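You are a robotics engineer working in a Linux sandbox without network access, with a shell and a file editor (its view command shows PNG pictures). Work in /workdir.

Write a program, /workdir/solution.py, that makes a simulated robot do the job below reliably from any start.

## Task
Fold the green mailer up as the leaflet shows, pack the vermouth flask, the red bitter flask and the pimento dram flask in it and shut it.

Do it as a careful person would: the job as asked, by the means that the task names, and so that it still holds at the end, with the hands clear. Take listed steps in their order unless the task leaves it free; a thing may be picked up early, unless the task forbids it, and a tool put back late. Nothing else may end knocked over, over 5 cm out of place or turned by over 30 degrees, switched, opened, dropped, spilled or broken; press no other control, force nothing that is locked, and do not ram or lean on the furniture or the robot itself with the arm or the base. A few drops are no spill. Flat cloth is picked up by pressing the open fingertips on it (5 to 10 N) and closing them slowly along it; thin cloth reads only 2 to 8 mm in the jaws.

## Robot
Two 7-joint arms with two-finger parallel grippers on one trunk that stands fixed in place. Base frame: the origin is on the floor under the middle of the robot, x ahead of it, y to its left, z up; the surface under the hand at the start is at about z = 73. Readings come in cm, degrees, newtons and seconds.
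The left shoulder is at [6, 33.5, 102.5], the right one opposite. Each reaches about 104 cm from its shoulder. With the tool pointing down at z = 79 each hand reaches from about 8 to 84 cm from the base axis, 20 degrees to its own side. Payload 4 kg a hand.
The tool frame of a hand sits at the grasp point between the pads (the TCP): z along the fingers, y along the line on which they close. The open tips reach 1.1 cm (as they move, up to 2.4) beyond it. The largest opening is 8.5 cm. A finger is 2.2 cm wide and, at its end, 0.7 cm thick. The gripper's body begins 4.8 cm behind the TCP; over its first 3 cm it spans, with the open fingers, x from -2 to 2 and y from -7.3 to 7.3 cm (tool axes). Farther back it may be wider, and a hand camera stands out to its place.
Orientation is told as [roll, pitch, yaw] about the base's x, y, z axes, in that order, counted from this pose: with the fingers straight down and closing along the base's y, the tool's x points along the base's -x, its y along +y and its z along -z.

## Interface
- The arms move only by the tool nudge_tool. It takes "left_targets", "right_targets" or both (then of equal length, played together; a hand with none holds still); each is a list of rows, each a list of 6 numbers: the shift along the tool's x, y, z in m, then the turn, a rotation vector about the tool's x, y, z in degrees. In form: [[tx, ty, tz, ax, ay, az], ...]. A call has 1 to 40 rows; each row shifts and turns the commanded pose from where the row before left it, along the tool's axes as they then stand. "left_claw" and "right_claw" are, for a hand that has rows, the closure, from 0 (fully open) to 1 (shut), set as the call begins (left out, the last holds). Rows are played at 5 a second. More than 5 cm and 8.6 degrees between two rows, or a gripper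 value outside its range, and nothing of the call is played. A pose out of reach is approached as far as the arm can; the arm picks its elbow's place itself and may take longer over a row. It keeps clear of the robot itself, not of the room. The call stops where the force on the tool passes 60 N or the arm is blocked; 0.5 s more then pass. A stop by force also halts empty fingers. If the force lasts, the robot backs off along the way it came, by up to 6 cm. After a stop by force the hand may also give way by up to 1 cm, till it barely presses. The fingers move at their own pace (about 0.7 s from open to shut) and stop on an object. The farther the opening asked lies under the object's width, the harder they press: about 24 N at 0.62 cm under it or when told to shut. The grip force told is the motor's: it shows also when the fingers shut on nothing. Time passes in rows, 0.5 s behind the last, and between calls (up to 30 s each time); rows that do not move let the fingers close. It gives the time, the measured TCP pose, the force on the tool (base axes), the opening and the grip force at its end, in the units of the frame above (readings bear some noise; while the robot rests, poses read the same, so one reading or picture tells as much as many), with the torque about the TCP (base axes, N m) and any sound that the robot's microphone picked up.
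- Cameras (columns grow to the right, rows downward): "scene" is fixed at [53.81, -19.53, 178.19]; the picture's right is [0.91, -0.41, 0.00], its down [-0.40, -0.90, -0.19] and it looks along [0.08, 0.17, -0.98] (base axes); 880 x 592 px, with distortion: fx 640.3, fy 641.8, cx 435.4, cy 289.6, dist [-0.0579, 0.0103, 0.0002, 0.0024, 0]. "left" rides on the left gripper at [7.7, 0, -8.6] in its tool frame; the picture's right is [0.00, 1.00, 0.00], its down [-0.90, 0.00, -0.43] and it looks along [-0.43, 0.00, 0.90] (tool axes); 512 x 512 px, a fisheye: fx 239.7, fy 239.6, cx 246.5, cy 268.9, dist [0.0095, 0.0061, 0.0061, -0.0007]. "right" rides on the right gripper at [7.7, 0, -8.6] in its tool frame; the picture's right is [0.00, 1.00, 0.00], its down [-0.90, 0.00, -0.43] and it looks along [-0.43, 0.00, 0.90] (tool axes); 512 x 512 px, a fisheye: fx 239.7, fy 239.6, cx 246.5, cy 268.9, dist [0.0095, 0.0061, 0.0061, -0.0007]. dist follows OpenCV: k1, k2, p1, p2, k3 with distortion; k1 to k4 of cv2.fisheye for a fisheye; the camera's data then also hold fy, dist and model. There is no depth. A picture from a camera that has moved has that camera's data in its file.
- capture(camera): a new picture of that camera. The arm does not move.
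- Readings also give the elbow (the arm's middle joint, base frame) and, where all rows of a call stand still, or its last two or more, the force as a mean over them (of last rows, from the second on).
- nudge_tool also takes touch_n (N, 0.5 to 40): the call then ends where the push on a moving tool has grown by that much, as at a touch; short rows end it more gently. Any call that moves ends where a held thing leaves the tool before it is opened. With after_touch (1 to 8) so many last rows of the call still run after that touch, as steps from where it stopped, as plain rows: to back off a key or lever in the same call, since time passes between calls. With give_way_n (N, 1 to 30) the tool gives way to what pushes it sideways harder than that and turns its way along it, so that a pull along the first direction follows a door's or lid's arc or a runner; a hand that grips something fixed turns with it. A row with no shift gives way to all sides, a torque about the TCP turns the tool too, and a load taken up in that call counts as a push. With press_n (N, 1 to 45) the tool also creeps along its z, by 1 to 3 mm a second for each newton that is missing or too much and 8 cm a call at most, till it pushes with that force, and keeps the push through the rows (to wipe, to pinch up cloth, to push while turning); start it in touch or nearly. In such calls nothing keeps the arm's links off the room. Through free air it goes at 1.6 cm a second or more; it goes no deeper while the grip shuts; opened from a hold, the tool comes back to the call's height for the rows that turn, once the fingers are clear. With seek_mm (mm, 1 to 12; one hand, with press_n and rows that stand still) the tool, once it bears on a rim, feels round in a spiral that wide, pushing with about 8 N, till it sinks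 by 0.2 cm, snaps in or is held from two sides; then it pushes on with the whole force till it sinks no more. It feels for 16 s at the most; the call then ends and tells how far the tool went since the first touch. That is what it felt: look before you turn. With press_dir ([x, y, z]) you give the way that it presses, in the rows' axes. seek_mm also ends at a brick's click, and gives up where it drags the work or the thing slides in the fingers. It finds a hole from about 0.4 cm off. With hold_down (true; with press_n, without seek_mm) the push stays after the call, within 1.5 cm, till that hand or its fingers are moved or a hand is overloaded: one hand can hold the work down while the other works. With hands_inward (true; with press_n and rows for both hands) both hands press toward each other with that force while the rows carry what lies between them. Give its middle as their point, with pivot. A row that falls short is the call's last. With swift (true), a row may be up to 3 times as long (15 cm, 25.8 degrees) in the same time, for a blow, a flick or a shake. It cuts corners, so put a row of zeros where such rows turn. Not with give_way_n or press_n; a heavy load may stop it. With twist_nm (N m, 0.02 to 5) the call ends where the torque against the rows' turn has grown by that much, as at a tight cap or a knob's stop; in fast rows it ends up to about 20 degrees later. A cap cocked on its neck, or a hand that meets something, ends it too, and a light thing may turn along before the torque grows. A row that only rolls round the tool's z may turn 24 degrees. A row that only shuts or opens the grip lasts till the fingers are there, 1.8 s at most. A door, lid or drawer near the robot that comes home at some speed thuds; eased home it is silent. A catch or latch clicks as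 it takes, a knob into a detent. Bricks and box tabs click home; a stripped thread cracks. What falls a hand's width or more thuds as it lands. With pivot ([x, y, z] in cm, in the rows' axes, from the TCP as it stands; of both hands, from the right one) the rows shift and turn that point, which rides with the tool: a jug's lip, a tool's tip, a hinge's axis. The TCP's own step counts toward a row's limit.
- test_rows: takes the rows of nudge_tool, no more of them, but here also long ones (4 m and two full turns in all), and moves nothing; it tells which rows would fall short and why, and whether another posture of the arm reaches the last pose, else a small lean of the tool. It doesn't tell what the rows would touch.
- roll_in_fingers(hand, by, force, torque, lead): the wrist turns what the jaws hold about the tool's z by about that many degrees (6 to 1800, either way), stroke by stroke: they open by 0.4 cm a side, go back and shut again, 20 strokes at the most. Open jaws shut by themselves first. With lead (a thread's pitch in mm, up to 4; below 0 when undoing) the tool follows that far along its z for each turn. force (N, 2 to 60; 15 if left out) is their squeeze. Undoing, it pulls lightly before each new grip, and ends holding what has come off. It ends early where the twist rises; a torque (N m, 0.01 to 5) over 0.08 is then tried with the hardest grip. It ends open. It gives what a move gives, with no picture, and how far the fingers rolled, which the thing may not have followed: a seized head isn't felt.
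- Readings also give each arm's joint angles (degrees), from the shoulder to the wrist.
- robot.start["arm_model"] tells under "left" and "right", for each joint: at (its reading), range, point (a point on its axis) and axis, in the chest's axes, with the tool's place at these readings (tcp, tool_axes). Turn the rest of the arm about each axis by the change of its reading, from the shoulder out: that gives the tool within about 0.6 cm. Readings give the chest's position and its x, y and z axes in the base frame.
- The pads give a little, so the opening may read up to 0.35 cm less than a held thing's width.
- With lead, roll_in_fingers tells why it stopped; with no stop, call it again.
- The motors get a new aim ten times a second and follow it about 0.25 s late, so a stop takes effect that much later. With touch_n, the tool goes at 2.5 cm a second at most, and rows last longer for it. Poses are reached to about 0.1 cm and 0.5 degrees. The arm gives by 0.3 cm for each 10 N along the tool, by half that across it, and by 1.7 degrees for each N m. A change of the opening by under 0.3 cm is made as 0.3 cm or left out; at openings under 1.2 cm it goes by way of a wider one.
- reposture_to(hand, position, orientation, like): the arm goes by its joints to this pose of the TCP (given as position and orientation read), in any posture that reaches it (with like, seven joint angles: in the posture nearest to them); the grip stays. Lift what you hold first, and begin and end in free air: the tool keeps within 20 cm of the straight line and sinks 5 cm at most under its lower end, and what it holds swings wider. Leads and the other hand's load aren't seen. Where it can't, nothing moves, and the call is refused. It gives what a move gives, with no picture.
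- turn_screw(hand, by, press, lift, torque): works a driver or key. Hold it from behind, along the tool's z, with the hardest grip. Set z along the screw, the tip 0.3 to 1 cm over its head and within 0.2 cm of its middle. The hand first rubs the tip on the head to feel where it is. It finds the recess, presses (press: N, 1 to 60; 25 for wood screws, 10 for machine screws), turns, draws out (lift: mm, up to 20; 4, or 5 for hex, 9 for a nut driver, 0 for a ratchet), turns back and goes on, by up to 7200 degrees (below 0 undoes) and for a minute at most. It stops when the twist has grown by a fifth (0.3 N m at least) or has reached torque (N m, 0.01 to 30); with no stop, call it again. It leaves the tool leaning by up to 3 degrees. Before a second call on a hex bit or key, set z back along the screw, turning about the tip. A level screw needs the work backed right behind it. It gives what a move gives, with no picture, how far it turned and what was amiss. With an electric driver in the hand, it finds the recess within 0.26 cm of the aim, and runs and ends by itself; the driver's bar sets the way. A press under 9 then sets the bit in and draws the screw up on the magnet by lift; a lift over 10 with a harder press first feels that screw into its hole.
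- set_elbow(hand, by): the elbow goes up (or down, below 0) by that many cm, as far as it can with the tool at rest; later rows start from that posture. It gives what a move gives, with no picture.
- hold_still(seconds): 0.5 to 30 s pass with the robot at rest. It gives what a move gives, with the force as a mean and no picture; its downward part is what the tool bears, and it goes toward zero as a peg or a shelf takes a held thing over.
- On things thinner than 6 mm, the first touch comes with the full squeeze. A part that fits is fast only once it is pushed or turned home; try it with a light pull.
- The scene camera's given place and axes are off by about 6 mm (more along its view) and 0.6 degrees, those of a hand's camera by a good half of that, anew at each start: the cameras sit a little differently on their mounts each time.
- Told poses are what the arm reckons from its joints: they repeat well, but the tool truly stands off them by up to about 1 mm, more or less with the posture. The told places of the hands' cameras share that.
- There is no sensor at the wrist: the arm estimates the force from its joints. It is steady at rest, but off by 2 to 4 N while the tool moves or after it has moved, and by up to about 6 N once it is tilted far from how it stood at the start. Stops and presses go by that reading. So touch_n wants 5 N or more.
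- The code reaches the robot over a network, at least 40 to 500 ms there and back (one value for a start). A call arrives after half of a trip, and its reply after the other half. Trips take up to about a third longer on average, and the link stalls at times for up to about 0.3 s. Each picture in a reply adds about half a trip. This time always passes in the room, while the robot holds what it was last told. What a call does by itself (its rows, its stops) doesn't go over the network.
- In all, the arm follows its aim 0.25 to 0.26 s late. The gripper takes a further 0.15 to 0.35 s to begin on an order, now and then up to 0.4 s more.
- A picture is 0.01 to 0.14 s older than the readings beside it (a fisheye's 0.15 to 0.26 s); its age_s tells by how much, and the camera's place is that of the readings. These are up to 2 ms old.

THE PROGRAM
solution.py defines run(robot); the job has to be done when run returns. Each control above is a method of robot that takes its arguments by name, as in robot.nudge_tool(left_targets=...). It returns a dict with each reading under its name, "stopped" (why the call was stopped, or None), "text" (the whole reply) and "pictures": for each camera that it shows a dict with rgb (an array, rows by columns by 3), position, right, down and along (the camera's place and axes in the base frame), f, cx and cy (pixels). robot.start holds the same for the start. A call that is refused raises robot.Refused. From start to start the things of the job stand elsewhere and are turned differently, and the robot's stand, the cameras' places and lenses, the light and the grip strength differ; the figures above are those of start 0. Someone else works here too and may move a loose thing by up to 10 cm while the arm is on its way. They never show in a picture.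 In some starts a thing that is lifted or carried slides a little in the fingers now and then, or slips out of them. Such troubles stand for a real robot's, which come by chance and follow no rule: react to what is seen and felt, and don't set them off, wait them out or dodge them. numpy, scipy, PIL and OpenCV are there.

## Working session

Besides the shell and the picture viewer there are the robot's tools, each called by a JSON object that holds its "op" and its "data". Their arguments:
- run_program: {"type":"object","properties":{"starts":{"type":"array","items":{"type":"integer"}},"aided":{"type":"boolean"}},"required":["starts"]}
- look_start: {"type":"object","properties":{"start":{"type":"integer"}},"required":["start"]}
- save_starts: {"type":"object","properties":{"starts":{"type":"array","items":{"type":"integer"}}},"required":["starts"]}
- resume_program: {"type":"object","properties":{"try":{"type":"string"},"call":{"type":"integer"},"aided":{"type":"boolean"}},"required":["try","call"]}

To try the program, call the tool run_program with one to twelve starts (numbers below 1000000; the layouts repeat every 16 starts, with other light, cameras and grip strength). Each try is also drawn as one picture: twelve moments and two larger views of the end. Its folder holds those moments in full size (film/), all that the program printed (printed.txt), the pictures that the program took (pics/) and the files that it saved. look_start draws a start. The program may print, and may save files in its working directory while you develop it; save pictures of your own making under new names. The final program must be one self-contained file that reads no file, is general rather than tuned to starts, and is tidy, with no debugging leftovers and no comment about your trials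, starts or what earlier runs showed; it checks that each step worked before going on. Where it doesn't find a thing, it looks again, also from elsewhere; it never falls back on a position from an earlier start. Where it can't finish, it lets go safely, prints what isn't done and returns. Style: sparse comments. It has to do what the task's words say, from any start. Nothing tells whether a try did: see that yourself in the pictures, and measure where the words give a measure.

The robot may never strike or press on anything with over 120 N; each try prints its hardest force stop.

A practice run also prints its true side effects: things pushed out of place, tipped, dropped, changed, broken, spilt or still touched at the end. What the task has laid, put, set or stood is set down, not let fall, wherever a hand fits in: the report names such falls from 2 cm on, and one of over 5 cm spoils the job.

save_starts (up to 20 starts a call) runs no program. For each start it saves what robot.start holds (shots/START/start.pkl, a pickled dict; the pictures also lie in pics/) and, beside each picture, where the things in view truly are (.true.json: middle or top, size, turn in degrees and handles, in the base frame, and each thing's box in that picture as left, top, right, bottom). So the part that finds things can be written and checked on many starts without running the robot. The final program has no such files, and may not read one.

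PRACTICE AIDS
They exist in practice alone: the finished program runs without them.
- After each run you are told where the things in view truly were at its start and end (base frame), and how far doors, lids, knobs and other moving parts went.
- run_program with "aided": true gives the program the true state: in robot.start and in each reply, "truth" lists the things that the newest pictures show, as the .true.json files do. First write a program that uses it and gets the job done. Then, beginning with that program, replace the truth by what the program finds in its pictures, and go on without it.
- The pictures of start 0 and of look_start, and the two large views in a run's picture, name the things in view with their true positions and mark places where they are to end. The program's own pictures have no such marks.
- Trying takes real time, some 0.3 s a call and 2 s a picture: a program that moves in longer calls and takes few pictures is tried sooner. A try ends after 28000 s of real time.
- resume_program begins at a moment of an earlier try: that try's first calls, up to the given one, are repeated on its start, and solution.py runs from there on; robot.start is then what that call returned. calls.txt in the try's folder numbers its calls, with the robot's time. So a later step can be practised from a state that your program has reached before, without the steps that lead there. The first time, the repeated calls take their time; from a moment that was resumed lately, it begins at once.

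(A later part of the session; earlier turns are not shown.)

```bash
cd /workdir; sed -n 326,652p dev/p4_job.py
```

```text
        self.unpin(s, np.array([6 * s, -2, 12]))

    # ------------------------------------------------------------ making room

    def misplaced(self, slack):
        if not self.rolled():
            return self.site_cost(self.box) > self.site_cost(self.site) + slack
        return (self.box["left wing"] < 20
                and max(abs(self.box["x"] - self.site["x"]), abs(self.box["y"] - self.site["y"]),
                        abs(wrap(self.box["yaw"] - self.site["yaw"])) / 4) > 4.5)

    def keep_in_place(self, slack=25):
        """Clears the work area and brings the mailer to the site unless it stands well enough."""
        self.watch_flasks()
        self.clear_way()
        for _ in range(5):
            if not self.misplaced(slack):
                break
            slack = 3
            try:
                (self.drag_by_wall if self.rolled() else self.drag)()
            except Failed as trouble:
                print(trouble)
                self.withdraw()
            self.look_round()

    def drag(self):
        """Slides the mailer toward the site under a finger of each hand."""
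        arms, spots = self.arms, DRAG_SPOTS
        if self.box["back"] > 10:
            spots = [(18.5 * s, 0) if self.box[SIDE[s] + " outer"] < 10 else (5 * s, -1) for s in SIDE]
        spots, path = drag_stroke(drag_path(self.box, self.site), spots)
        if len(path) < 2:
            raise Failed("the mailer is out of reach")

        def touching(s, state, height=0.0):
            return arms.local(tip(placed(state, (*spots[s], CARD + height)), rot(Z, -90) @ CAM_FRONT))

        arms.travel_both({s: [touching(s, path[0], z) for z in (22, 12)] for s in SIDE}, 0)
        self.check_still()
        arms.travel_both({s: [touching(s, path[0], 0.5)] for s in SIDE})
        for states in (path[:1] * 5, path + path[-1:]):
            arms.move_both({s: [touching(s, state) for state in states] for s in SIDE}, press_n=10)
        self.adopt(path[-1])
        arms.travel_both({s: [shifted(arms.pose(s), z * Z) for z in (1, 18)] for s in SIDE})
        arms.travel_both({s: [self.at_site(REST[s])] * 2 for s in SIDE})

    def drag_by_wall(self):
        """Slides the box to the site by its finished right wall."""
        arms, s = self.arms, RIGHT
        path = drag_path(self.box, self.site)
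        point, turn = grip = tip((9.45 * s, -2, 3.6), rot(X, 15) @ CAM_FRONT, 1)
        away = -10 * turn[:, 2]
        arms.travel(s, [shifted(grip, away + 8 * s * X), shifted(grip, away)], 3.4)
        self.check_still()
        arms.move(s, [grip])
        arms.move(s, [grip] * 4, 0)
        arms.move(s, [arms.local((placed(state, point), frame_of(state)[1] @ turn)) for state in path])
        self.adopt(path[-1])
        arms.move(s, [grip] * 3, 3.4)
        self.rest(s, shifted(grip, away), shifted(grip, away + 8 * s * X))

    def keep_out(self):
        """Distance of each cell of the table from where the mailer and the hands will pass."""
        mask = np.max([footprint(state) for state in drag_path(self.box, self.site)], axis=0)
        cv2.fillPoly(mask, [cells(placed(self.site, WORK_AREA))], 1)
        return clearance(mask == 0)

    def clear_way(self):
        room = self.keep_out()
        for kind in sorted(self.flasks, key=lambda k: -self.flasks[k][1][1]):
            _, middle, heading = self.flasks[kind]
            column, row = cells(middle + np.outer((-2.3, 2.3), rot(Z, heading)[:, 0])).T
            if room[row, column].min() < 2.8 and not any(self.carry(kind, self.park) for _ in range(4)):
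                raise Failed(f"the {kind} flask is in the way")
        if gap(self.arms.pose(RIGHT), self.at_site(REST[RIGHT]))[0] > 2:
            self.stand_up(RIGHT, 20)
            self.rest_upright(RIGHT)

    # ------------------------------------------------------------ flasks

    def route(self, goal, middle=60):
        """A path for the upright right hand that keeps its camera off the raised lid."""
        path = self.arms.spin_to(RIGHT, goal, middle)
        if self.box["back"] > 40:
            for point, _ in path[:-1]:
                point[0] = max(point[0], CLEAR_OF_LID)
        return path

    def grip_pose(self, middle, heading, height=0.0):
        """The right hand on a flask whose cap points away from the hand's camera."""
        point = middle + GRIP_AT * rot(Z, heading)[:, 0]
        point[2] = TABLE + GRIP_HEIGHT + height
        return self.arms.local(tip(point, rot(Z, heading - 90) @ CAM_FRONT, 4))

    def seek(self, kind):
        """Looks for a flask with all cameras, from several places."""
        for place in (None, (34, 4, 28), (22, 14, 28), (34, -6, 28), (10, -6, 30)):
            if place:
                self.arms.travel(RIGHT, self.arms.spin_to(RIGHT, self.at_site(tip(place, CAM_FRONT))), JAWS)
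            found = find_flasks(self.views(), [kind])
            if found:
                self.flasks.update(found)
                return
            self.stand_up(RIGHT, 28)
        raise Failed(f"the {kind} flask is not found")

    def take(self, kind):
        arms = self.arms
        self.stand_up(RIGHT, 12)
        for _ in range(5):
            if kind not in self.flasks:
                self.seek(kind)
            _, middle, heading = self.flasks.pop(kind)
            above = self.grip_pose(middle, heading, 7)
            arms.travel(RIGHT, self.route(shifted(above, 3 * Z), 0) + [above] * 2, 6.6)
            plane = grid(middle + FLASK_TOP * Z, np.eye(3), (16, 16), 0.4)
            self.flasks.update(find_flasks([self.view("right")], [kind], plane))
            if kind in self.flasks:
                distance, angle = gap(above, self.grip_pose(*self.flasks[kind][1:], 7))
                if distance < 1.5 and angle < 15:
                    break
        else:
            raise Failed(f"the {kind} flask is not where it was seen")
        grip = self.grip_pose(*self.flasks[kind][1:])
        arms.move(RIGHT, [shifted(grip, 2.2 * Z)])
        arms.move(RIGHT, [grip], step=1, touch_n=12)
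        arms.move(RIGHT, [grip] * 4, 0)
        self.check_held()

    def holds_flask(self):
        return 3.4 < self.arms.width(RIGHT) < 4.4 and self.arms.reading(RIGHT, "grasp_force") > 8

    def check_held(self):
        if not self.holds_flask():
            raise Failed("the flask is not in the jaws")

    def haul(self, path):
        stopped = self.arms.play({RIGHT: path}, {}, resumes=0)
        self.check_held()
        if stopped:
            raise Failed(f"the right hand was {stopped}")
        self.arms.settle(RIGHT)

    def lift_flask(self):
        point, turn = self.arms.pose(RIGHT)
        near_walls = self.box["back"] > 40 and abs(point[0]) < 16 and abs(point[1]) < 12
        height = GRIP_HEIGHT + tip_depth(4) + (OVER_WALLS + CARD if near_walls else LOW)
        self.haul([(np.array([*point[:2], height]), turn)])
        return height - GRIP_HEIGHT - tip_depth(4)

    def set_down(self, pose, width):
        """Lowers the flask from 2 cm above till it bears, and lets go."""
        arms = self.arms
        for force in (6, 14):
            arms.play({RIGHT: [shifted(pose, -0.7 * Z)]}, {}, step=0.4, resumes=0, touch_n=force)
            self.check_held()
            left = arms.pose(RIGHT)[0][2] - pose[0][2]
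            if left < 0.5:
                break
        if left > 1.5:
            raise Failed("something lies under the flask")
        pose = arms.pose(RIGHT)
        arms.move(RIGHT, [pose] * 2, width)
        arms.travel(RIGHT, [shifted(pose, 10 * Z)])

    def park(self, kind):
        middle = self.arms.measured(RIGHT)[0]
        others = np.ones(ROOM.shape[:2], np.uint8)
        for other, (_, at, heading) in self.flasks.items():
            if other != kind:
                ends = cells(at + np.outer((-2.3, 2.3), rot(Z, heading)[:, 0]))
                cv2.line(others, tuple(ends[0]), tuple(ends[1]), 0)
        room = np.minimum.reduce([self.keep_out() - 4, clearance(others) - 8, clearance(self.table) - 4.5])
        room = cv2.erode(room, np.ones((1, 11), np.uint8))
        reach = np.linalg.norm(ROOM[..., :2] - SHOULDER[RIGHT][:2], axis=2)
        room = np.minimum.reduce([room, reach - 29, 65 - reach, 10 - ROOM[..., 1]])
        cost = np.linalg.norm(ROOM - middle, axis=2) - 30 * np.minimum(room, 0) - 3 * np.minimum(room, 1.5)
        spot = ROOM[np.unravel_index(cost.argmin(), cost.shape)]
        goal = self.grip_pose(spot, 0)
        self.haul(self.route(shifted(goal, self.lift_flask() * Z)) + [shifted(goal, 2 * Z)])
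        self.set_down(goal, 6)
        self.flasks[kind] = (1, spot, 0)

    def carry(self, kind, put):
        """Takes a flask and puts it somewhere, and tells whether that has worked."""
        try:
            self.take(kind)
            put(kind)
            return True
        except Failed as trouble:
            print(f"{kind} flask: {trouble}")
        self.flasks.pop(kind, None)
        if self.holds_flask():
            self.park(kind)
        self.withdraw()
        self.look_round()
        return False

    def slid_in_hand(self, kind):
        """How far the held flask sits from its due place, toward its cap."""
        point, turn = self.arms.measured(RIGHT)
        ahead = -turn[:, 0]
        middle = point - GRIP_AT * ahead - (tip_depth(4) + GRIP_HEIGHT) * Z
        heading = math.degrees(math.atan2(ahead[1], ahead[0]))
        score, seen, _ = focus_flask(self.view("right"), kind, (0, middle, heading), 2)
        return (seen - middle) @ ahead if score > 0.7 else 0.0

    def stow(self, kind, x):
        goal = tip((x, PACK_Y + GRIP_AT, GRIP_HEIGHT + CARD), CAM_FRONT, 4)
        beside = shifted(goal, (CLEAR_OF_LID - x) * X - 2 * Y)
        self.haul(self.route(shifted(beside, (self.lift_flask() - CARD) * Z)))
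        self.look()
        goal = shifted(goal, -np.clip(self.slid_in_hand(kind), -0.3, 1.5) * Y)
        offsets = [(18 - x, -2, LOW), (14 - x, -1, OVER_WALLS), *[(0, 0, OVER_WALLS)] * 2, (0, 0, 2)]
        self.haul([shifted(goal, offset) for offset in offsets])
        self.set_down(goal, 4.4)
        del self.flasks[kind]

    def spread(self, x):
        """Pushes two flasks apart to make room for the third."""
        between = tip((x, PACK_Y + BODY, CARD + 0.5), CAM_FRONT)
        self.arms.travel(RIGHT, [shifted(between, 7 * Z), shifted(between, 2.6 * Z)], 0)
        self.arms.move(RIGHT, [between], step=1, touch_n=12)
        self.arms.move(RIGHT, [between] * 4, 4.35)
        self.arms.travel(RIGHT, [shifted(between, 10 * Z)])

    def packed(self):
        """Where across the box the flasks lie that are on its floor and leave room for the rest."""
        arms = self.arms
        if arms.pose(RIGHT)[0][0] > 15:
            arms.travel(RIGHT, [tip((18, -3, 14), CAM_FRONT)])
        arms.travel(RIGHT, [tip((0, -1, 11), CAM_FRONT)] * 2, JAWS)
        plane = grid(arms.origin + (FLASK_TOP + CARD) * Z, np.eye(3), (13, 13), 0.4)
        inside = {}
        for kind, (_, middle, heading) in find_flasks([self.view("right")], FLASKS, plane).items():
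            x, y, _ = arms.local((middle, np.eye(3)))[0]
            if abs(x) < 7.5 and abs(y) < 4:
                inside[kind] = x, abs(wrap(heading - self.box["yaw"] - 90))
        return {kind: x for kind, (x, skew) in inside.items() if skew < 15 or len(inside) == len(FLASKS)}

    def pack(self):
        """Lays one flask to each side and the third between them."""
        self.keep_in_place()
        for _ in range(14):
            inside = self.packed()
            if len(inside) == len(FLASKS):
                self.flasks.clear()
                return self.rest(RIGHT, tip((16, -3, 13), CAM_FRONT))
            xs = sorted(inside.values())
            if len(xs) == 2 and xs[1] - xs[0] < 10.4:
                self.spread(np.clip(np.mean(xs), -3, 3))
                continue
            x = np.mean(xs) if len(xs) == 2 else -3.8 * np.sign(xs[0]) if xs else -3.8
            self.arms.travel(RIGHT, [tip((CLEAR_OF_LID, -2, 11), CAM_FRONT)])
            self.carry(next(kind for kind in FLASKS if kind not in inside), lambda kind: self.stow(kind, x))
        raise Failed("the flasks are not all in the box")

    # ------------------------------------------------------------ folding

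    def reach_edge(self, s, edge, above=6):
        self.arms.travel(s, edge.beside((above, -0.5), (2, -0.5)), edge.width)
        self.arms.move(s, edge.beside((0.4, -0.5), (edge.low, -0.3), (edge.low, 0)))

    def lift_edge(self, s, edge, top, bites):
        """Lifts a flap so far, rubbing harder if its edge slips off the fingertip."""
        arms = self.arms
        for bite in bites:
            self.reach_edge(s, edge, 6 if bite == bites[0] else 2)
            idle = arms.force(s)
            arms.move(s, edge.rubbing(bite))
            if (arms.force(s) - idle) @ edge.out > 1.5 or bite == bites[-1]:
                break
            arms.move(s, [shifted(arms.pose(s), 1.5 * edge.out + Z)])
        arms.move(s, edge.lifting(top, bite, 0.5))
        path = edge.lowering(top)
        arms.travel(s, path + [shifted(path[-1], 3 * edge.out)])

    def to_front(self):
        self.arms.travel(RIGHT, [tip((20, -8, 19), CAM_IN[RIGHT]), tip((12, -14, 12), CAM_BACK)])

    def from_front(self):
        self.rest(RIGHT, shifted(self.arms.pose(RIGHT), 12 * Z), tip((18, -9, 19), CAM_IN[RIGHT]))

    def break_back_crease(self):
        """Lifting the base against the held back wall leaves the lid standing off the table."""
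        self.hold(LEFT, 4, 8.6, lean(LEFT, 35, CAM_IN[LEFT]))
        if self.box["back"] < 3:
            self.check_still()
        self.to_front()
        edge = Edge(CAM_BACK, (5, 5.9, 0), -Y, 17.3, 1.6, low=-0.15)
        self.lift_edge(RIGHT, edge, 52, (0.85, 1.05, 0.7, 0.9))
        self.arms.let_up(LEFT)
        self.from_front()
        self.rest(LEFT, shifted(self.arms.pose(LEFT), 14 * Z))

    def break_front_crease(self, force):
        arms, edge = self.arms, Edge(CAM_BACK, (-4.7, -5.9, 0), -Y, 5.5, 0.55)
        self.reach_edge(RIGHT, edge)
        arms.move(RIGHT, edge.rubbing(0) + edge.lifting(50, 0, 0),
                  press_n=force, press_dir=[*map(float, edge.turn.T @ Y)])
        arms.travel(RIGHT, [arms.pose(RIGHT), shifted(arms.pose(RIGHT), -3 * Y)])
        self.look({"front": 14})

    def fold_back_wall(self):
        turn = lean(RIGHT, 55, CAM_IN[RIGHT])

        def behind(angle, radius=18.0, x=6.0):
            cos, sin = cos_sin(angle)
            off = np.interp(angle, (0, 60, 90, 180), (2.7, 2, 1.25, 1.2))
            return tip((x, 5.9 + radius * cos + off * sin, 0.15 + radius * sin - off * cos), turn)

        if self.box["back"] < 10:
            self.break_back_crease()
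        self.hold(LEFT, -8.3, -4.3, lean(LEFT, 58, CAM_IN[LEFT]), above=14)
        self.check_still({"back": 17})
        if self.box["back"] < 10:
            raise Failed("the lid has not come off the table")
        start = max(self.box["back"] - 4, 11)
        entry = behind(start, 19, 11)
        self.arms.travel(RIGHT, [shifted(entry, 10 * Z + 10 * X), shifted(entry, 2 * X + 0.5 * Z), entry], 0)
        self.arms.move(RIGHT, [behind(a, np.interp(a, (13, 40), (19, 18)), np.interp(a, (13, 40), (7, 6)))
                               for a in np.arange(start, 143, 8)] + [behind(143)])
        self.arms.wait(8)
        self.arms.move(RIGHT, [behind(a) for a in np.linspace(140, 55, 12)])
        self.rest(RIGHT, shifted(self.arms.pose(RIGHT), 16 * X + 2 * Y + 3 * Z))
        self.unpin(LEFT, np.array([-8, 0, 4]))
```

```bash
cd /workdir; sed -n 330,475p runs/055_start111/calls.txt | cut -c1-170; ls runs/055_start111/pics | grep png | tail -45 | tr '\n' ' '
```

```text
330 586.2 s nudge_tool
331 587.7 s nudge_tool
332 589.8 s nudge_tool
333 590.8 s nudge_tool
334 592.5 s nudge_tool
335 592.6 s capture
336 592.9 s capture
337 593.1 s capture
338 593.5 s capture
339 596.7 s nudge_tool
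340 598.9 s nudge_tool
341 600.2 s nudge_tool
342 601.6 s nudge_tool
343 602.6 s nudge_tool
344 602.8 s capture
345 606.4 s nudge_tool
346 608.6 s nudge_tool
347 610.2 s nudge_tool
348 610.4 s capture
349 610.7 s capture
350 610.9 s capture
351 613.7 s nudge_tool
352 617.2 s nudge_tool
353 623.8 s hold_still
354 627.1 s nudge_tool
355 628.7 s nudge_tool
356 630.8 s nudge_tool
357 630.9 s capture
358 631.2 s capture
359 631.5 s capture
360 634.5 s nudge_tool
361 636.1 s nudge_tool
362 636.3 s capture
363 636.5 s capture
364 636.8 s capture
365 641.8 s nudge_tool
366 643.7 s nudge_tool
367 649.8 s nudge_tool
368 655.5 s hold_still
369 657.5 s nudge_tool
370 659.2 s nudge_tool
371 663.5 s nudge_tool
372 664.4 s nudge_tool
373 666.7 s nudge_tool
374 666.9 s capture
375 667.1 s capture
376 667.4 s capture
377 669.9 s nudge_tool
378 671.5 s nudge_tool
379 671.7 s capture
380 672.0 s capture
381 672.2 s capture
382 675.8 s nudge_tool
383 679.3 s nudge_tool
384 685.9 s hold_still
385 689.4 s nudge_tool
386 690.2 s nudge_tool
387 692.6 s nudge_tool
388 692.8 s capture
389 693.0 s capture
390 693.3 s capture
391 695.8 s nudge_tool
392 697.5 s nudge_tool
393 697.7 s capture
394 697.9 s capture
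395 698.2 s capture
396 704.0 s nudge_tool
397 706.5 s nudge_tool
398 708.1 s nudge_tool
399 709.2 s nudge_tool
400 710.7 s nudge_tool
401 712.3 s nudge_tool
402 713.4 s nudge_tool
403 714.8 s nudge_tool
404 715.9 s nudge_tool
405 718.2 s nudge_tool
406 719.9 s nudge_tool
407 722.4 s nudge_tool
408 722.6 s capture
409 722.8 s capture
410 723.1 s capture
411 725.1 s nudge_tool
412 726.7 s nudge_tool
413 728.4 s nudge_tool
414 730.5 s nudge_tool
415 733.2 s hold_still
416 734.4 s nudge_tool
417 739.8 s nudge_tool
418 740.0 s capture
419 740.3 s capture
420 740.5 s capture
421 743.4 s nudge_tool
422 744.2 s nudge_tool
423 744.4 s capture
424 744.7 s capture
425 744.9 s capture
426 750.7 s nudge_tool
427 753.4 s nudge_tool
428 754.9 s nudge_tool
429 756.5 s nudge_tool
430 758.0 s nudge_tool
431 759.6 s nudge_tool
432 761.4 s nudge_tool
433 763.0 s nudge_tool
434 765.2 s nudge_tool
435 766.1 s nudge_tool
436 768.5 s nudge_tool
437 768.6 s capture
438 768.9 s capture
439 769.2 s capture
440 772.2 s nudge_tool
441 774.0 s nudge_tool
442 775.4 s nudge_tool
443 780.2 s nudge_tool
444 780.4 s capture
445 780.6 s capture
446 780.9 s capture
447 783.4 s nudge_tool
448 785.1 s nudge_tool
449 785.2 s capture
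450 785.5 s capture
451 785.8 s capture
452 791.6 s nudge_tool
453 794.3 s nudge_tool
454 795.4 s nudge_tool
455 796.9 s nudge_tool
456 798.5 s nudge_tool
457 800.0 s nudge_tool
458 801.6 s nudge_tool
459 802.6 s nudge_tool
460 804.9 s nudge_tool
461 806.0 s nudge_tool
462 808.3 s nudge_tool
463 808.5 s capture
464 808.7 s capture
465 809.0 s capture
466 810.5 s nudge_tool
467 811.6 s nudge_tool
468 813.3 s nudge_tool
469 815.9 s nudge_tool
470 818.6 s hold_still
471 820.1 s nudge_tool
472 825.3 s nudge_tool
473 825.4 s capture
474 825.7 s capture
475 826.0 s capture
380_scene.png 381_left.png 382_right.png 389_scene.png 390_left.png 391_right.png 394_scene.png 395_left.png 396_right.png 406_scene.png 407_left.png 408_right.png 411_scene.png 412_left.png 413_right.png 420_scene.png 421_left.png 422_right.png 425_scene.png 426_left.png 427_right.png 440_scene.png 441_left.png 442_right.png 450_scene.png 451_left.png 452_right.png 455_scene.png 456_left.png 457_right.png 469_scene.png 470_left.png 471_right.png 476_scene.png 477_left.png 478_right.png 481_scene.png 482_left.png 483_right.png 495_scene.png 496_left.png 497_right.png 505_scene.png 506_left.png 507_right.png 
```

View /workdir/runs/055_start111/film.png

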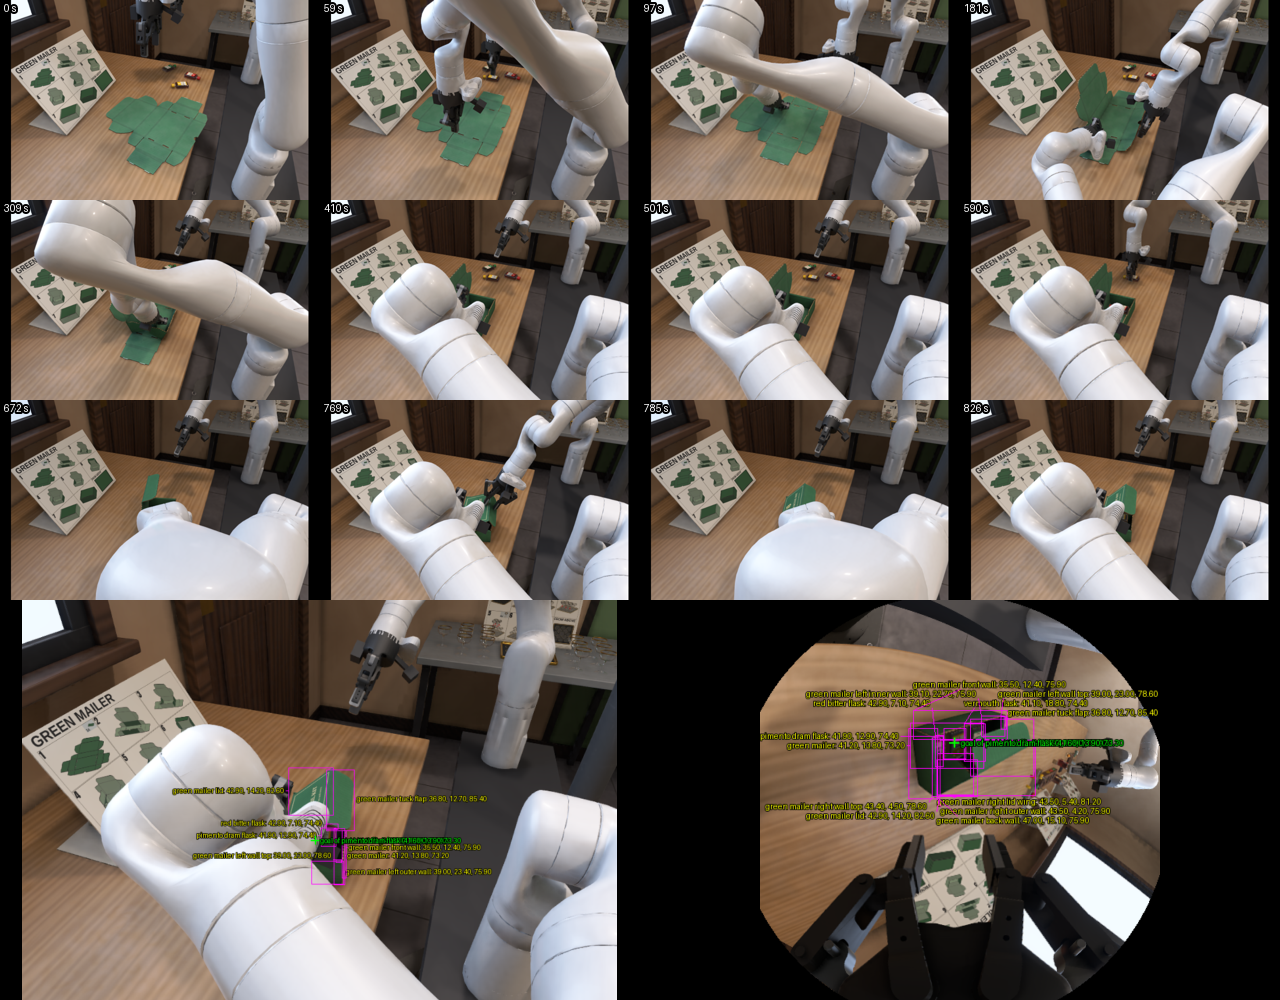

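```bash
cd /workdir; cat dev/mont.py; ls runs/055_start111/pics | grep png | tail -60 | head -24 | tr '\n' ' '; grep -c capture runs/055_start111/calls.txt
```

```text
import sys,glob,cv2,numpy as np,os
# usage: mont.py run(or -1) cols scale [crop x0,y0,x1,y1] names...
a=sys.argv[1:]
runs=sorted(glob.glob('/workdir/runs/*'))
d=runs[int(a[0])] if a[0].startswith('-') else glob.glob('/workdir/runs/'+a[0]+'*')[0]
cols=int(a[1]);sc=float(a[2]);a=a[3:]
crop=None
if ',' in a[0]: crop=[int(x) for x in a[0].split(',')];a=a[1:]
fs=[]
for n in a: fs+=sorted(glob.glob(d+'/pics/'+n+'.png')) or sorted(glob.glob(d+'/'+n))
ims=[]
for f in fs:
    im=cv2.imread(f)
    if crop: im=im[crop[1]:crop[3],crop[0]:crop[2]]
    im=cv2.resize(im,None,fx=sc,fy=sc,interpolation=cv2.INTER_CUBIC if sc>1 else cv2.INTER_AREA)
    im=(255*(im/255.)**0.75).astype(np.uint8)
    cv2.putText(im,os.path.basename(f)[:-4],(3,14),0,0.5,(0,255,255),1);ims.append(im)
H=max(i.shape[0] for i in ims);W=max(i.shape[1] for i in ims)
rows=-(-len(ims)//cols);out=np.zeros((rows*H,cols*W,3),np.uint8)
for k,im in enumerate(ims): out[k//cols*H:k//cols*H+im.shape[0],k%cols*W:k%cols*W+im.shape[1]]=im
cv2.imwrite('/workdir/pics/a.jpg',out,[1,90]);print(d,out.shape)
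325_right.png 332_right.png 335_right.png 342_scene.png 343_left.png 344_right.png 345_right.png 351_right.png 357_right.png 360_right.png 367_scene.png 368_left.png 369_right.png 370_right.png 376_right.png 380_scene.png 381_left.png 382_right.png 389_scene.png 390_left.png 391_right.png 394_scene.png 395_left.png 396_right.png 148
```

```bash
cd /workdir; cat dev/p2_vision.py
```

```text
# ---------------------------------------------------------------- pictures

def sample(image, pixels):
    pixels = pixels.astype(np.float32)
    return cv2.remap(image, pixels[..., 0], pixels[..., 1], cv2.INTER_LINEAR)


class View:
    """A picture, with its pixels told apart as green card, wood or neither."""

    def __init__(self, camera, picture, mounts):
        self.camera, self.picture, self.mounts = camera, picture, mounts
        self.place = np.array(picture["position"], float)
        self.axes = np.column_stack([picture[k] for k in ("right", "down", "along")])
        rgb = cv2.GaussianBlur(np.asarray(picture["rgb"], np.float32), (0, 0), 0.7)
        red, green, blue = np.moveaxis(np.log(rgb + 5), 2, 0)
        self.colour = np.dstack([0.35 * green, red - green, blue - green])
        warm, light = red - blue, rgb[..., 1]
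        self.green = np.where(warm < 0.95, np.clip((2 * green - red - blue) / 0.66, 0, 1), 0)
        wood_warm = np.percentile(warm[(light > 55) & (self.green < 0.3)], 70)
        wood = (warm > 0.62 * wood_warm) & (warm < wood_warm + 0.3) & (self.green < 0.4)
        self.wood = (wood & (light > 0.36 * np.median(light[wood & (light > 55)]))).astype(np.float32)
        self.votes = (self.green > 0.5) - self.wood

    def project(self, points):
        mount = self.mounts[self.camera]
        local = ((points - self.place) @ self.axes - mount[:3]) @ cv2.Rodrigues(np.radians(mount[3:]))[0]
        x, y, z = np.moveaxis(local, -1, 0)
        k = self.picture["dist"]
        if self.picture["model"] == "fisheye":
            r = np.hypot(x, y) + 1e-9
            t = np.minimum(np.arctan2(r, z), 1.5)
            t = t * (1 + t**2 * (k[0] + t**2 * (k[1] + t**2 * (k[2] + t**2 * k[3]))))
            u, v = x * t / r, y * t / r
        else:
            a, b = x / z, y / z
            q = a * a + b * b
            gain = 1 + q * (k[0] + q * (k[1] + q * k[4]))
            u = a * gain + 2 * k[2] * a * b + k[3] * (q + 2 * a * a)
            v = b * gain + 2 * k[3] * a * b + k[2] * (q + 2 * b * b)
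        p = self.picture
        return np.stack([p["f"] * u + p["cx"], p["fy"] * v + p["cy"]], -1)

    def faces(self, rims):
        """Which face of the card each rim point shows to the camera."""
        points, normals = rims
        return np.sign(np.einsum("ij,ij->i", self.place - points, normals))[:, None]

    def outline(self, rims, faces):
        return self.project(rims[0] + rims[1] * faces * CARD / 2)

    def silhouette(self, pixels):
        mask = np.zeros(self.green.shape, np.uint8)
        for ring in np.split(np.rint(pixels * 8).astype(np.int32), RIM_ENDS[:-1]):
            cv2.fillPoly(mask, [ring], 1, shift=3)
        return mask

    def agreement(self, rims):
        """Green less wood under the model, in square cm."""
        mask = self.silhouette(self.outline(rims, self.faces(rims)))
        scale = np.linalg.norm(rims[0][:RIM_ENDS[0]].mean(0) - self.place) / self.picture["f"]
        return cv2.mean(self.votes, mask)[0] * cv2.countNonZero(mask) * scale**2

    def edges(self, rims, reach):
        """Pairs points of the model's silhouette with the nearest edge from green to wood."""
        faces = self.faces(rims)
        pixels = self.outline(rims, faces)
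        mask = self.silhouette(pixels).astype(np.float32)
        ahead = np.vstack([np.roll(ring, -1, 0) - np.roll(ring, 1, 0)
                           for ring in np.split(pixels, RIM_ENDS[:-1])])
        out = ahead[:, ::-1] * (-1, 1) * faces / (np.linalg.norm(ahead, axis=1, keepdims=True) + 1e-9)
        steps = np.arange(-reach - 3, reach + 3.1, 0.5)
        lines = pixels[:, None] + steps[None, :, None] * out[:, None]
        covered, middle = sample(mask, lines), len(steps) // 2
        on_edge = (covered[:, middle + 4:middle + 7].max(1) < 0.1) & (covered[:, middle - 5] > 0.9)
        green, wood = sample(self.green, lines), sample(self.wood, lines)
        inside, outside = green[:, :-11], green[:, 11:]
        level = (inside + outside) / 2
        before, after = green[:, 5:-6] - level, green[:, 6:-5] - level
        found = (inside > 0.55) & (wood[:, 11:] > 0.9) & (before >= 0) & (after < 0)
        offset = np.where(found, steps[5:-6] + 0.5 * before / np.maximum(before - after, 1e-6), 99)
        offset = offset[np.arange(len(offset)), np.abs(offset).argmin(1)]
        paired = on_edge & (offset < 99)
        wrong = (wood[:, middle - 6] > 0.9) | (green[:, middle + 6] > 0.7)
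        return {"index": np.flatnonzero(paired), "faces": faces[paired], "out": out[paired],
                "target": (pixels + offset[:, None] * out)[paired],
                "close": int(np.sum(on_edge & (np.abs(offset) < 2))),
                "wrong": int(np.sum(on_edge & wrong & (np.abs(offset) >= 2)))}


def agreement(views, state):
    rims = rims_of(state)
    return sum(view.agreement(rims) for view in views)


def search(views, state, spans, rounds=3, pull=0.0):
    """Coarse fit: tries each free value over its span in turn. A change must gain pull a degree."""
    guess, best = state, agreement(views, state)
    for scale in 0.4 ** np.arange(rounds):
        for name, span in spans.items():
            middle = state[name]
            for change in (0.25, -0.25, 0.5, -0.5, 0.75, -0.75, 1, -1):
                trial = {**state, name: middle + change * span * scale}
                score = agreement(views, trial) - pull * sum(abs(trial[n] - guess[n]) for n in spans)
                if score > best + 0.3:
                    state, best = trial, score
    return state


def relocate(views, state):
    """Coarse fit of the pose after the mailer has been moved."""
    shifts = np.arange(-12, 13, 3)
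    guesses = [{**state, "x": state["x"] + dx, "y": state["y"] + dy, "yaw": state["yaw"] + turn}
               for dx in shifts for dy in shifts for turn in (0, -20, 20)]
    return search(views, max(guesses, key=lambda guess: agreement(views, guess)),
                  {"x": 3, "y": 3, "yaw": 16}, rounds=4)


def refine(views, state, spreads, calibrate=False):
    """Fine fit to the edges, also of the cameras' mounts if asked. Gives the state and its support."""
    names, mounts = list(spreads), views[0].mounts
    cameras = sorted({view.camera for view in views}) if calibrate else []
    start = np.array([state[n] for n in names] + [0.0] * 6 * len(cameras))
    spread = np.array([spreads[n] for n in names] + [0.3] * 6 * len(cameras))

    def unpack(values):
        for i, camera in enumerate(cameras):
            mounts[camera] = values[len(names) + 6 * i:][:6].copy()
        return {**state, **dict(zip(names, values))}

    def residuals(values):
        points, normals = rims_of(unpack(values))
        errors = np.concatenate([
            np.sum((view.outline((points[p["index"]], normals[p["index"]]), p["faces"])
                    - p["target"]) * p["out"], axis=1) for view, p in zip(views, pairs)])
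        errors = errors / (1 + (errors / tolerance) ** 2) ** 0.4
        return np.concatenate([errors, (values - start) / spread])

    values = np.concatenate([start[:len(names)], *(mounts[c] for c in cameras)])
    for reach, tolerance in ((9, 4.0), (5, 2.0), (3, 1.0), (3, 1.0)):
        rims = rims_of(unpack(values))
        pairs = [view.edges(rims, reach) for view in views]
        values = least_squares(residuals, values, x_scale=spread, max_nfev=6).x
    close, wrong = (sum(p[key] for p in pairs) for key in ("close", "wrong"))
    return unpack(values), close / (close + wrong + 10)


def grid(origin, turn, half, step):
    """Points of a plane as an image; columns run along its x, rows along its y."""
    xs, ys = (np.arange(-h, h + step / 2, step) for h in half)
    return origin + xs[None, :, None] * turn[:, 0] + ys[:, None, None] * turn[:, 1]


def lid_angle(views, state):
    """The angle of a nearly shut lid at which its print looks alike to the cameras, if there is one."""
    origin, turn = frame_of(state)

    def likeness(angle):
        tilt = turn @ rot(X, angle - 90)
        plane = grid(origin + turn @ (0, 5.85, 5.65) + tilt @ (0, -5.7, CARD / 2), tilt, (8.2, 5.2), 0.15)
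        prints = np.array([sample(view.colour[..., 0], view.project(plane)) for view in views])
        prints = [cv2.GaussianBlur(p, (0, 0), 1) - cv2.GaussianBlur(p, (0, 0), 5) for p in prints]
        return np.corrcoef([p.ravel() for p in prints])[np.triu_indices(len(views), 1)]

    best = max(range(66, 99), key=lambda angle: np.sum(np.maximum(likeness(angle), 0) ** 2))
    return best if likeness(best).max() > 0.5 else None


ROOM = grid(np.array([52.0, 8.0, TABLE]), np.eye(3), (46, 62), 0.5)


def table_map(views, layer):
    return np.max([sample(getattr(view, layer), view.project(ROOM)) for view in views], axis=0)


def find_blank(views):
    green = cv2.morphologyEx((table_map(views, "green") > 0.6).astype(np.uint8), cv2.MORPH_OPEN,
                             np.ones((9, 9), np.uint8))
    count, labels, stats, _ = cv2.connectedComponentsWithStats(green)
    if count < 2:
        return None, 0
    middle = ROOM[labels == 1 + stats[1:, cv2.CC_STAT_AREA].argmax()].mean(0)
    guesses = []
    for yaw in range(-270, 90, 10):
        x, y, _ = middle - rot(Z, yaw) @ (4.3 * Y)
        guesses.append({**FLAT, "x": x, "y": y, "yaw": yaw})
    guesses.sort(key=lambda state: -agreement(views, state))
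    found = [search(views, state, {"x": 4, "y": 4, "yaw": 10}) for state in guesses[:4]]
    best = max(found, key=lambda state: agreement(views, state))
    return refine(views, best, {"x": 3, "y": 3, "yaw": 10}, calibrate=True)


# Glass, paper, and band with cap, as View.colour gives them relative to the paper.
FLASKS = {
    "vermouth": ((-0.35, 0.15, -0.1), (0, 0, 0), (-0.2, -0.5, -0.33)),
    "red bitter": ((-0.38, 0.38, -0.08), (0, 0, 0), (-0.35, 0.9, -0.05)),
    "pimento dram": ((-0.32, 0.2, -0.15), (0, 0, 0), (-0.05, 0.18, -0.85)),
}
FLASK_TOP = 2.2
BODY = -1.15


def flask_pattern(heading, step):
    """Where a lying flask shows glass, paper and its own colour; its cap points to heading."""
    plane = grid(np.zeros(3), np.eye(3), (step * round(4.8 / step),) * 2, step) @ rot(Z, heading)
    along, across = plane[..., 0], np.abs(plane[..., 1])

    def patch(half, low, high):
        return (across <= half) & (along >= low) & (along <= high)

    colour = (patch(1.4, -0.35, 1.15) & ~patch(0.5, -0.3, 0.9)) | patch(0.7, 2.9, 4.05)
    return patch(1.95, -4.15, 1.9) & ~patch(1.6, -3.75, 1.35), patch(1.4, -3.05, -0.65), colour


def match_flasks(view, plane, headings, kinds):
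    """Best (score, middle, heading) for each kind of flask whose top lies in this plane."""
    step = np.linalg.norm(plane[0, 1] - plane[0, 0])
    image = sample(view.colour, view.project(plane))
    power = np.sum(image**2, axis=2)
    best = {kind: (0.0, None, 0.0) for kind in kinds}
    for heading in headings:
        parts = np.array(flask_pattern(heading, step), np.float32)
        areas = parts.sum((1, 2))
        sums = np.array([cv2.filter2D(image, -1, part) for part in parts])
        spread = cv2.filter2D(power, -1, parts.sum(0)) - np.sum(sums.sum(0) ** 2, axis=2) / areas.sum()
        for kind in kinds:
            look = np.array(FLASKS[kind], np.float32)
            look -= areas @ look / areas.sum()
            contrast = float(areas @ np.sum(look**2, axis=1))
            shared = np.einsum("pijc,pc->ij", sums, look)
            score = shared / np.sqrt(contrast * np.maximum(spread, 0.45 * contrast))
            at = np.unravel_index(score.argmax(), score.shape)
            if score[at] > best[kind][0]:
                best[kind] = (float(score[at]), plane[at] - FLASK_TOP * Z, float(heading))
    return best


def focus_flask(view, kind, found, reach=1.5):
    """Sharpens a rough find."""
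    _, middle, heading = found
    plane = grid(middle + FLASK_TOP * Z, np.eye(3), (5 + reach,) * 2, 0.125)
    return match_flasks(view, plane, heading + np.arange(-15, 16, 2.5), [kind])[kind]


def find_flasks(views, kinds, plane=None):
    if plane is None:
        plane = grid(np.array([50.0, 0.0, TABLE + FLASK_TOP]), np.eye(3), (36, 52), 0.4)
    best = {}
    for view in views:
        for kind, found in match_flasks(view, plane, range(0, 360, 15), kinds).items():
            found = focus_flask(view, kind, found)
            if found[0] > best.get(kind, (0.78,))[0]:
                best[kind] = found
    return best


def cells(points):
    """Column and row of points of the table in ROOM."""
    return np.rint((points[..., :2] - ROOM[0, 0, :2]) / 0.5).astype(np.int32)


def footprint(state):
    mask = np.zeros(ROOM.shape[:2], np.uint8)
    for ring in np.split(cells(rims_of(state)[0]), RIM_ENDS[:-1]):
        cv2.fillPoly(mask, [ring], 1)
    return mask


def open_table(views, state):
    """Where the table is bare or under the blank, without holes of a flask's size."""
    bare = cv2.morphologyEx((table_map(views, "wood") > 0.6).astype(np.uint8), cv2.MORPH_OPEN,
                            np.ones((5, 5), np.uint8))
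    bare = cv2.morphologyEx(bare | footprint(state), cv2.MORPH_CLOSE, np.ones((17, 17), np.uint8))
    labels = cv2.connectedComponents(bare)[1]
    column, row = cells(frame_of(state)[0])
    return (labels == labels[row, column]).astype(np.uint8)


def clearance(mask):
    """Distance in cm from each cell to the nearest cell outside the mask."""
    return 0.5 * cv2.distanceTransform(mask.astype(np.uint8), cv2.DIST_L2, 5)
```

```bash
cd /workdir; python3 dev/mont.py 055_start111 3 0.8 '38[0-2]_*' '389_*' '39[01]_*' '41[1-3]_*'
```

```text
/workdir/runs/055_start111 (1422, 2112, 3)
```

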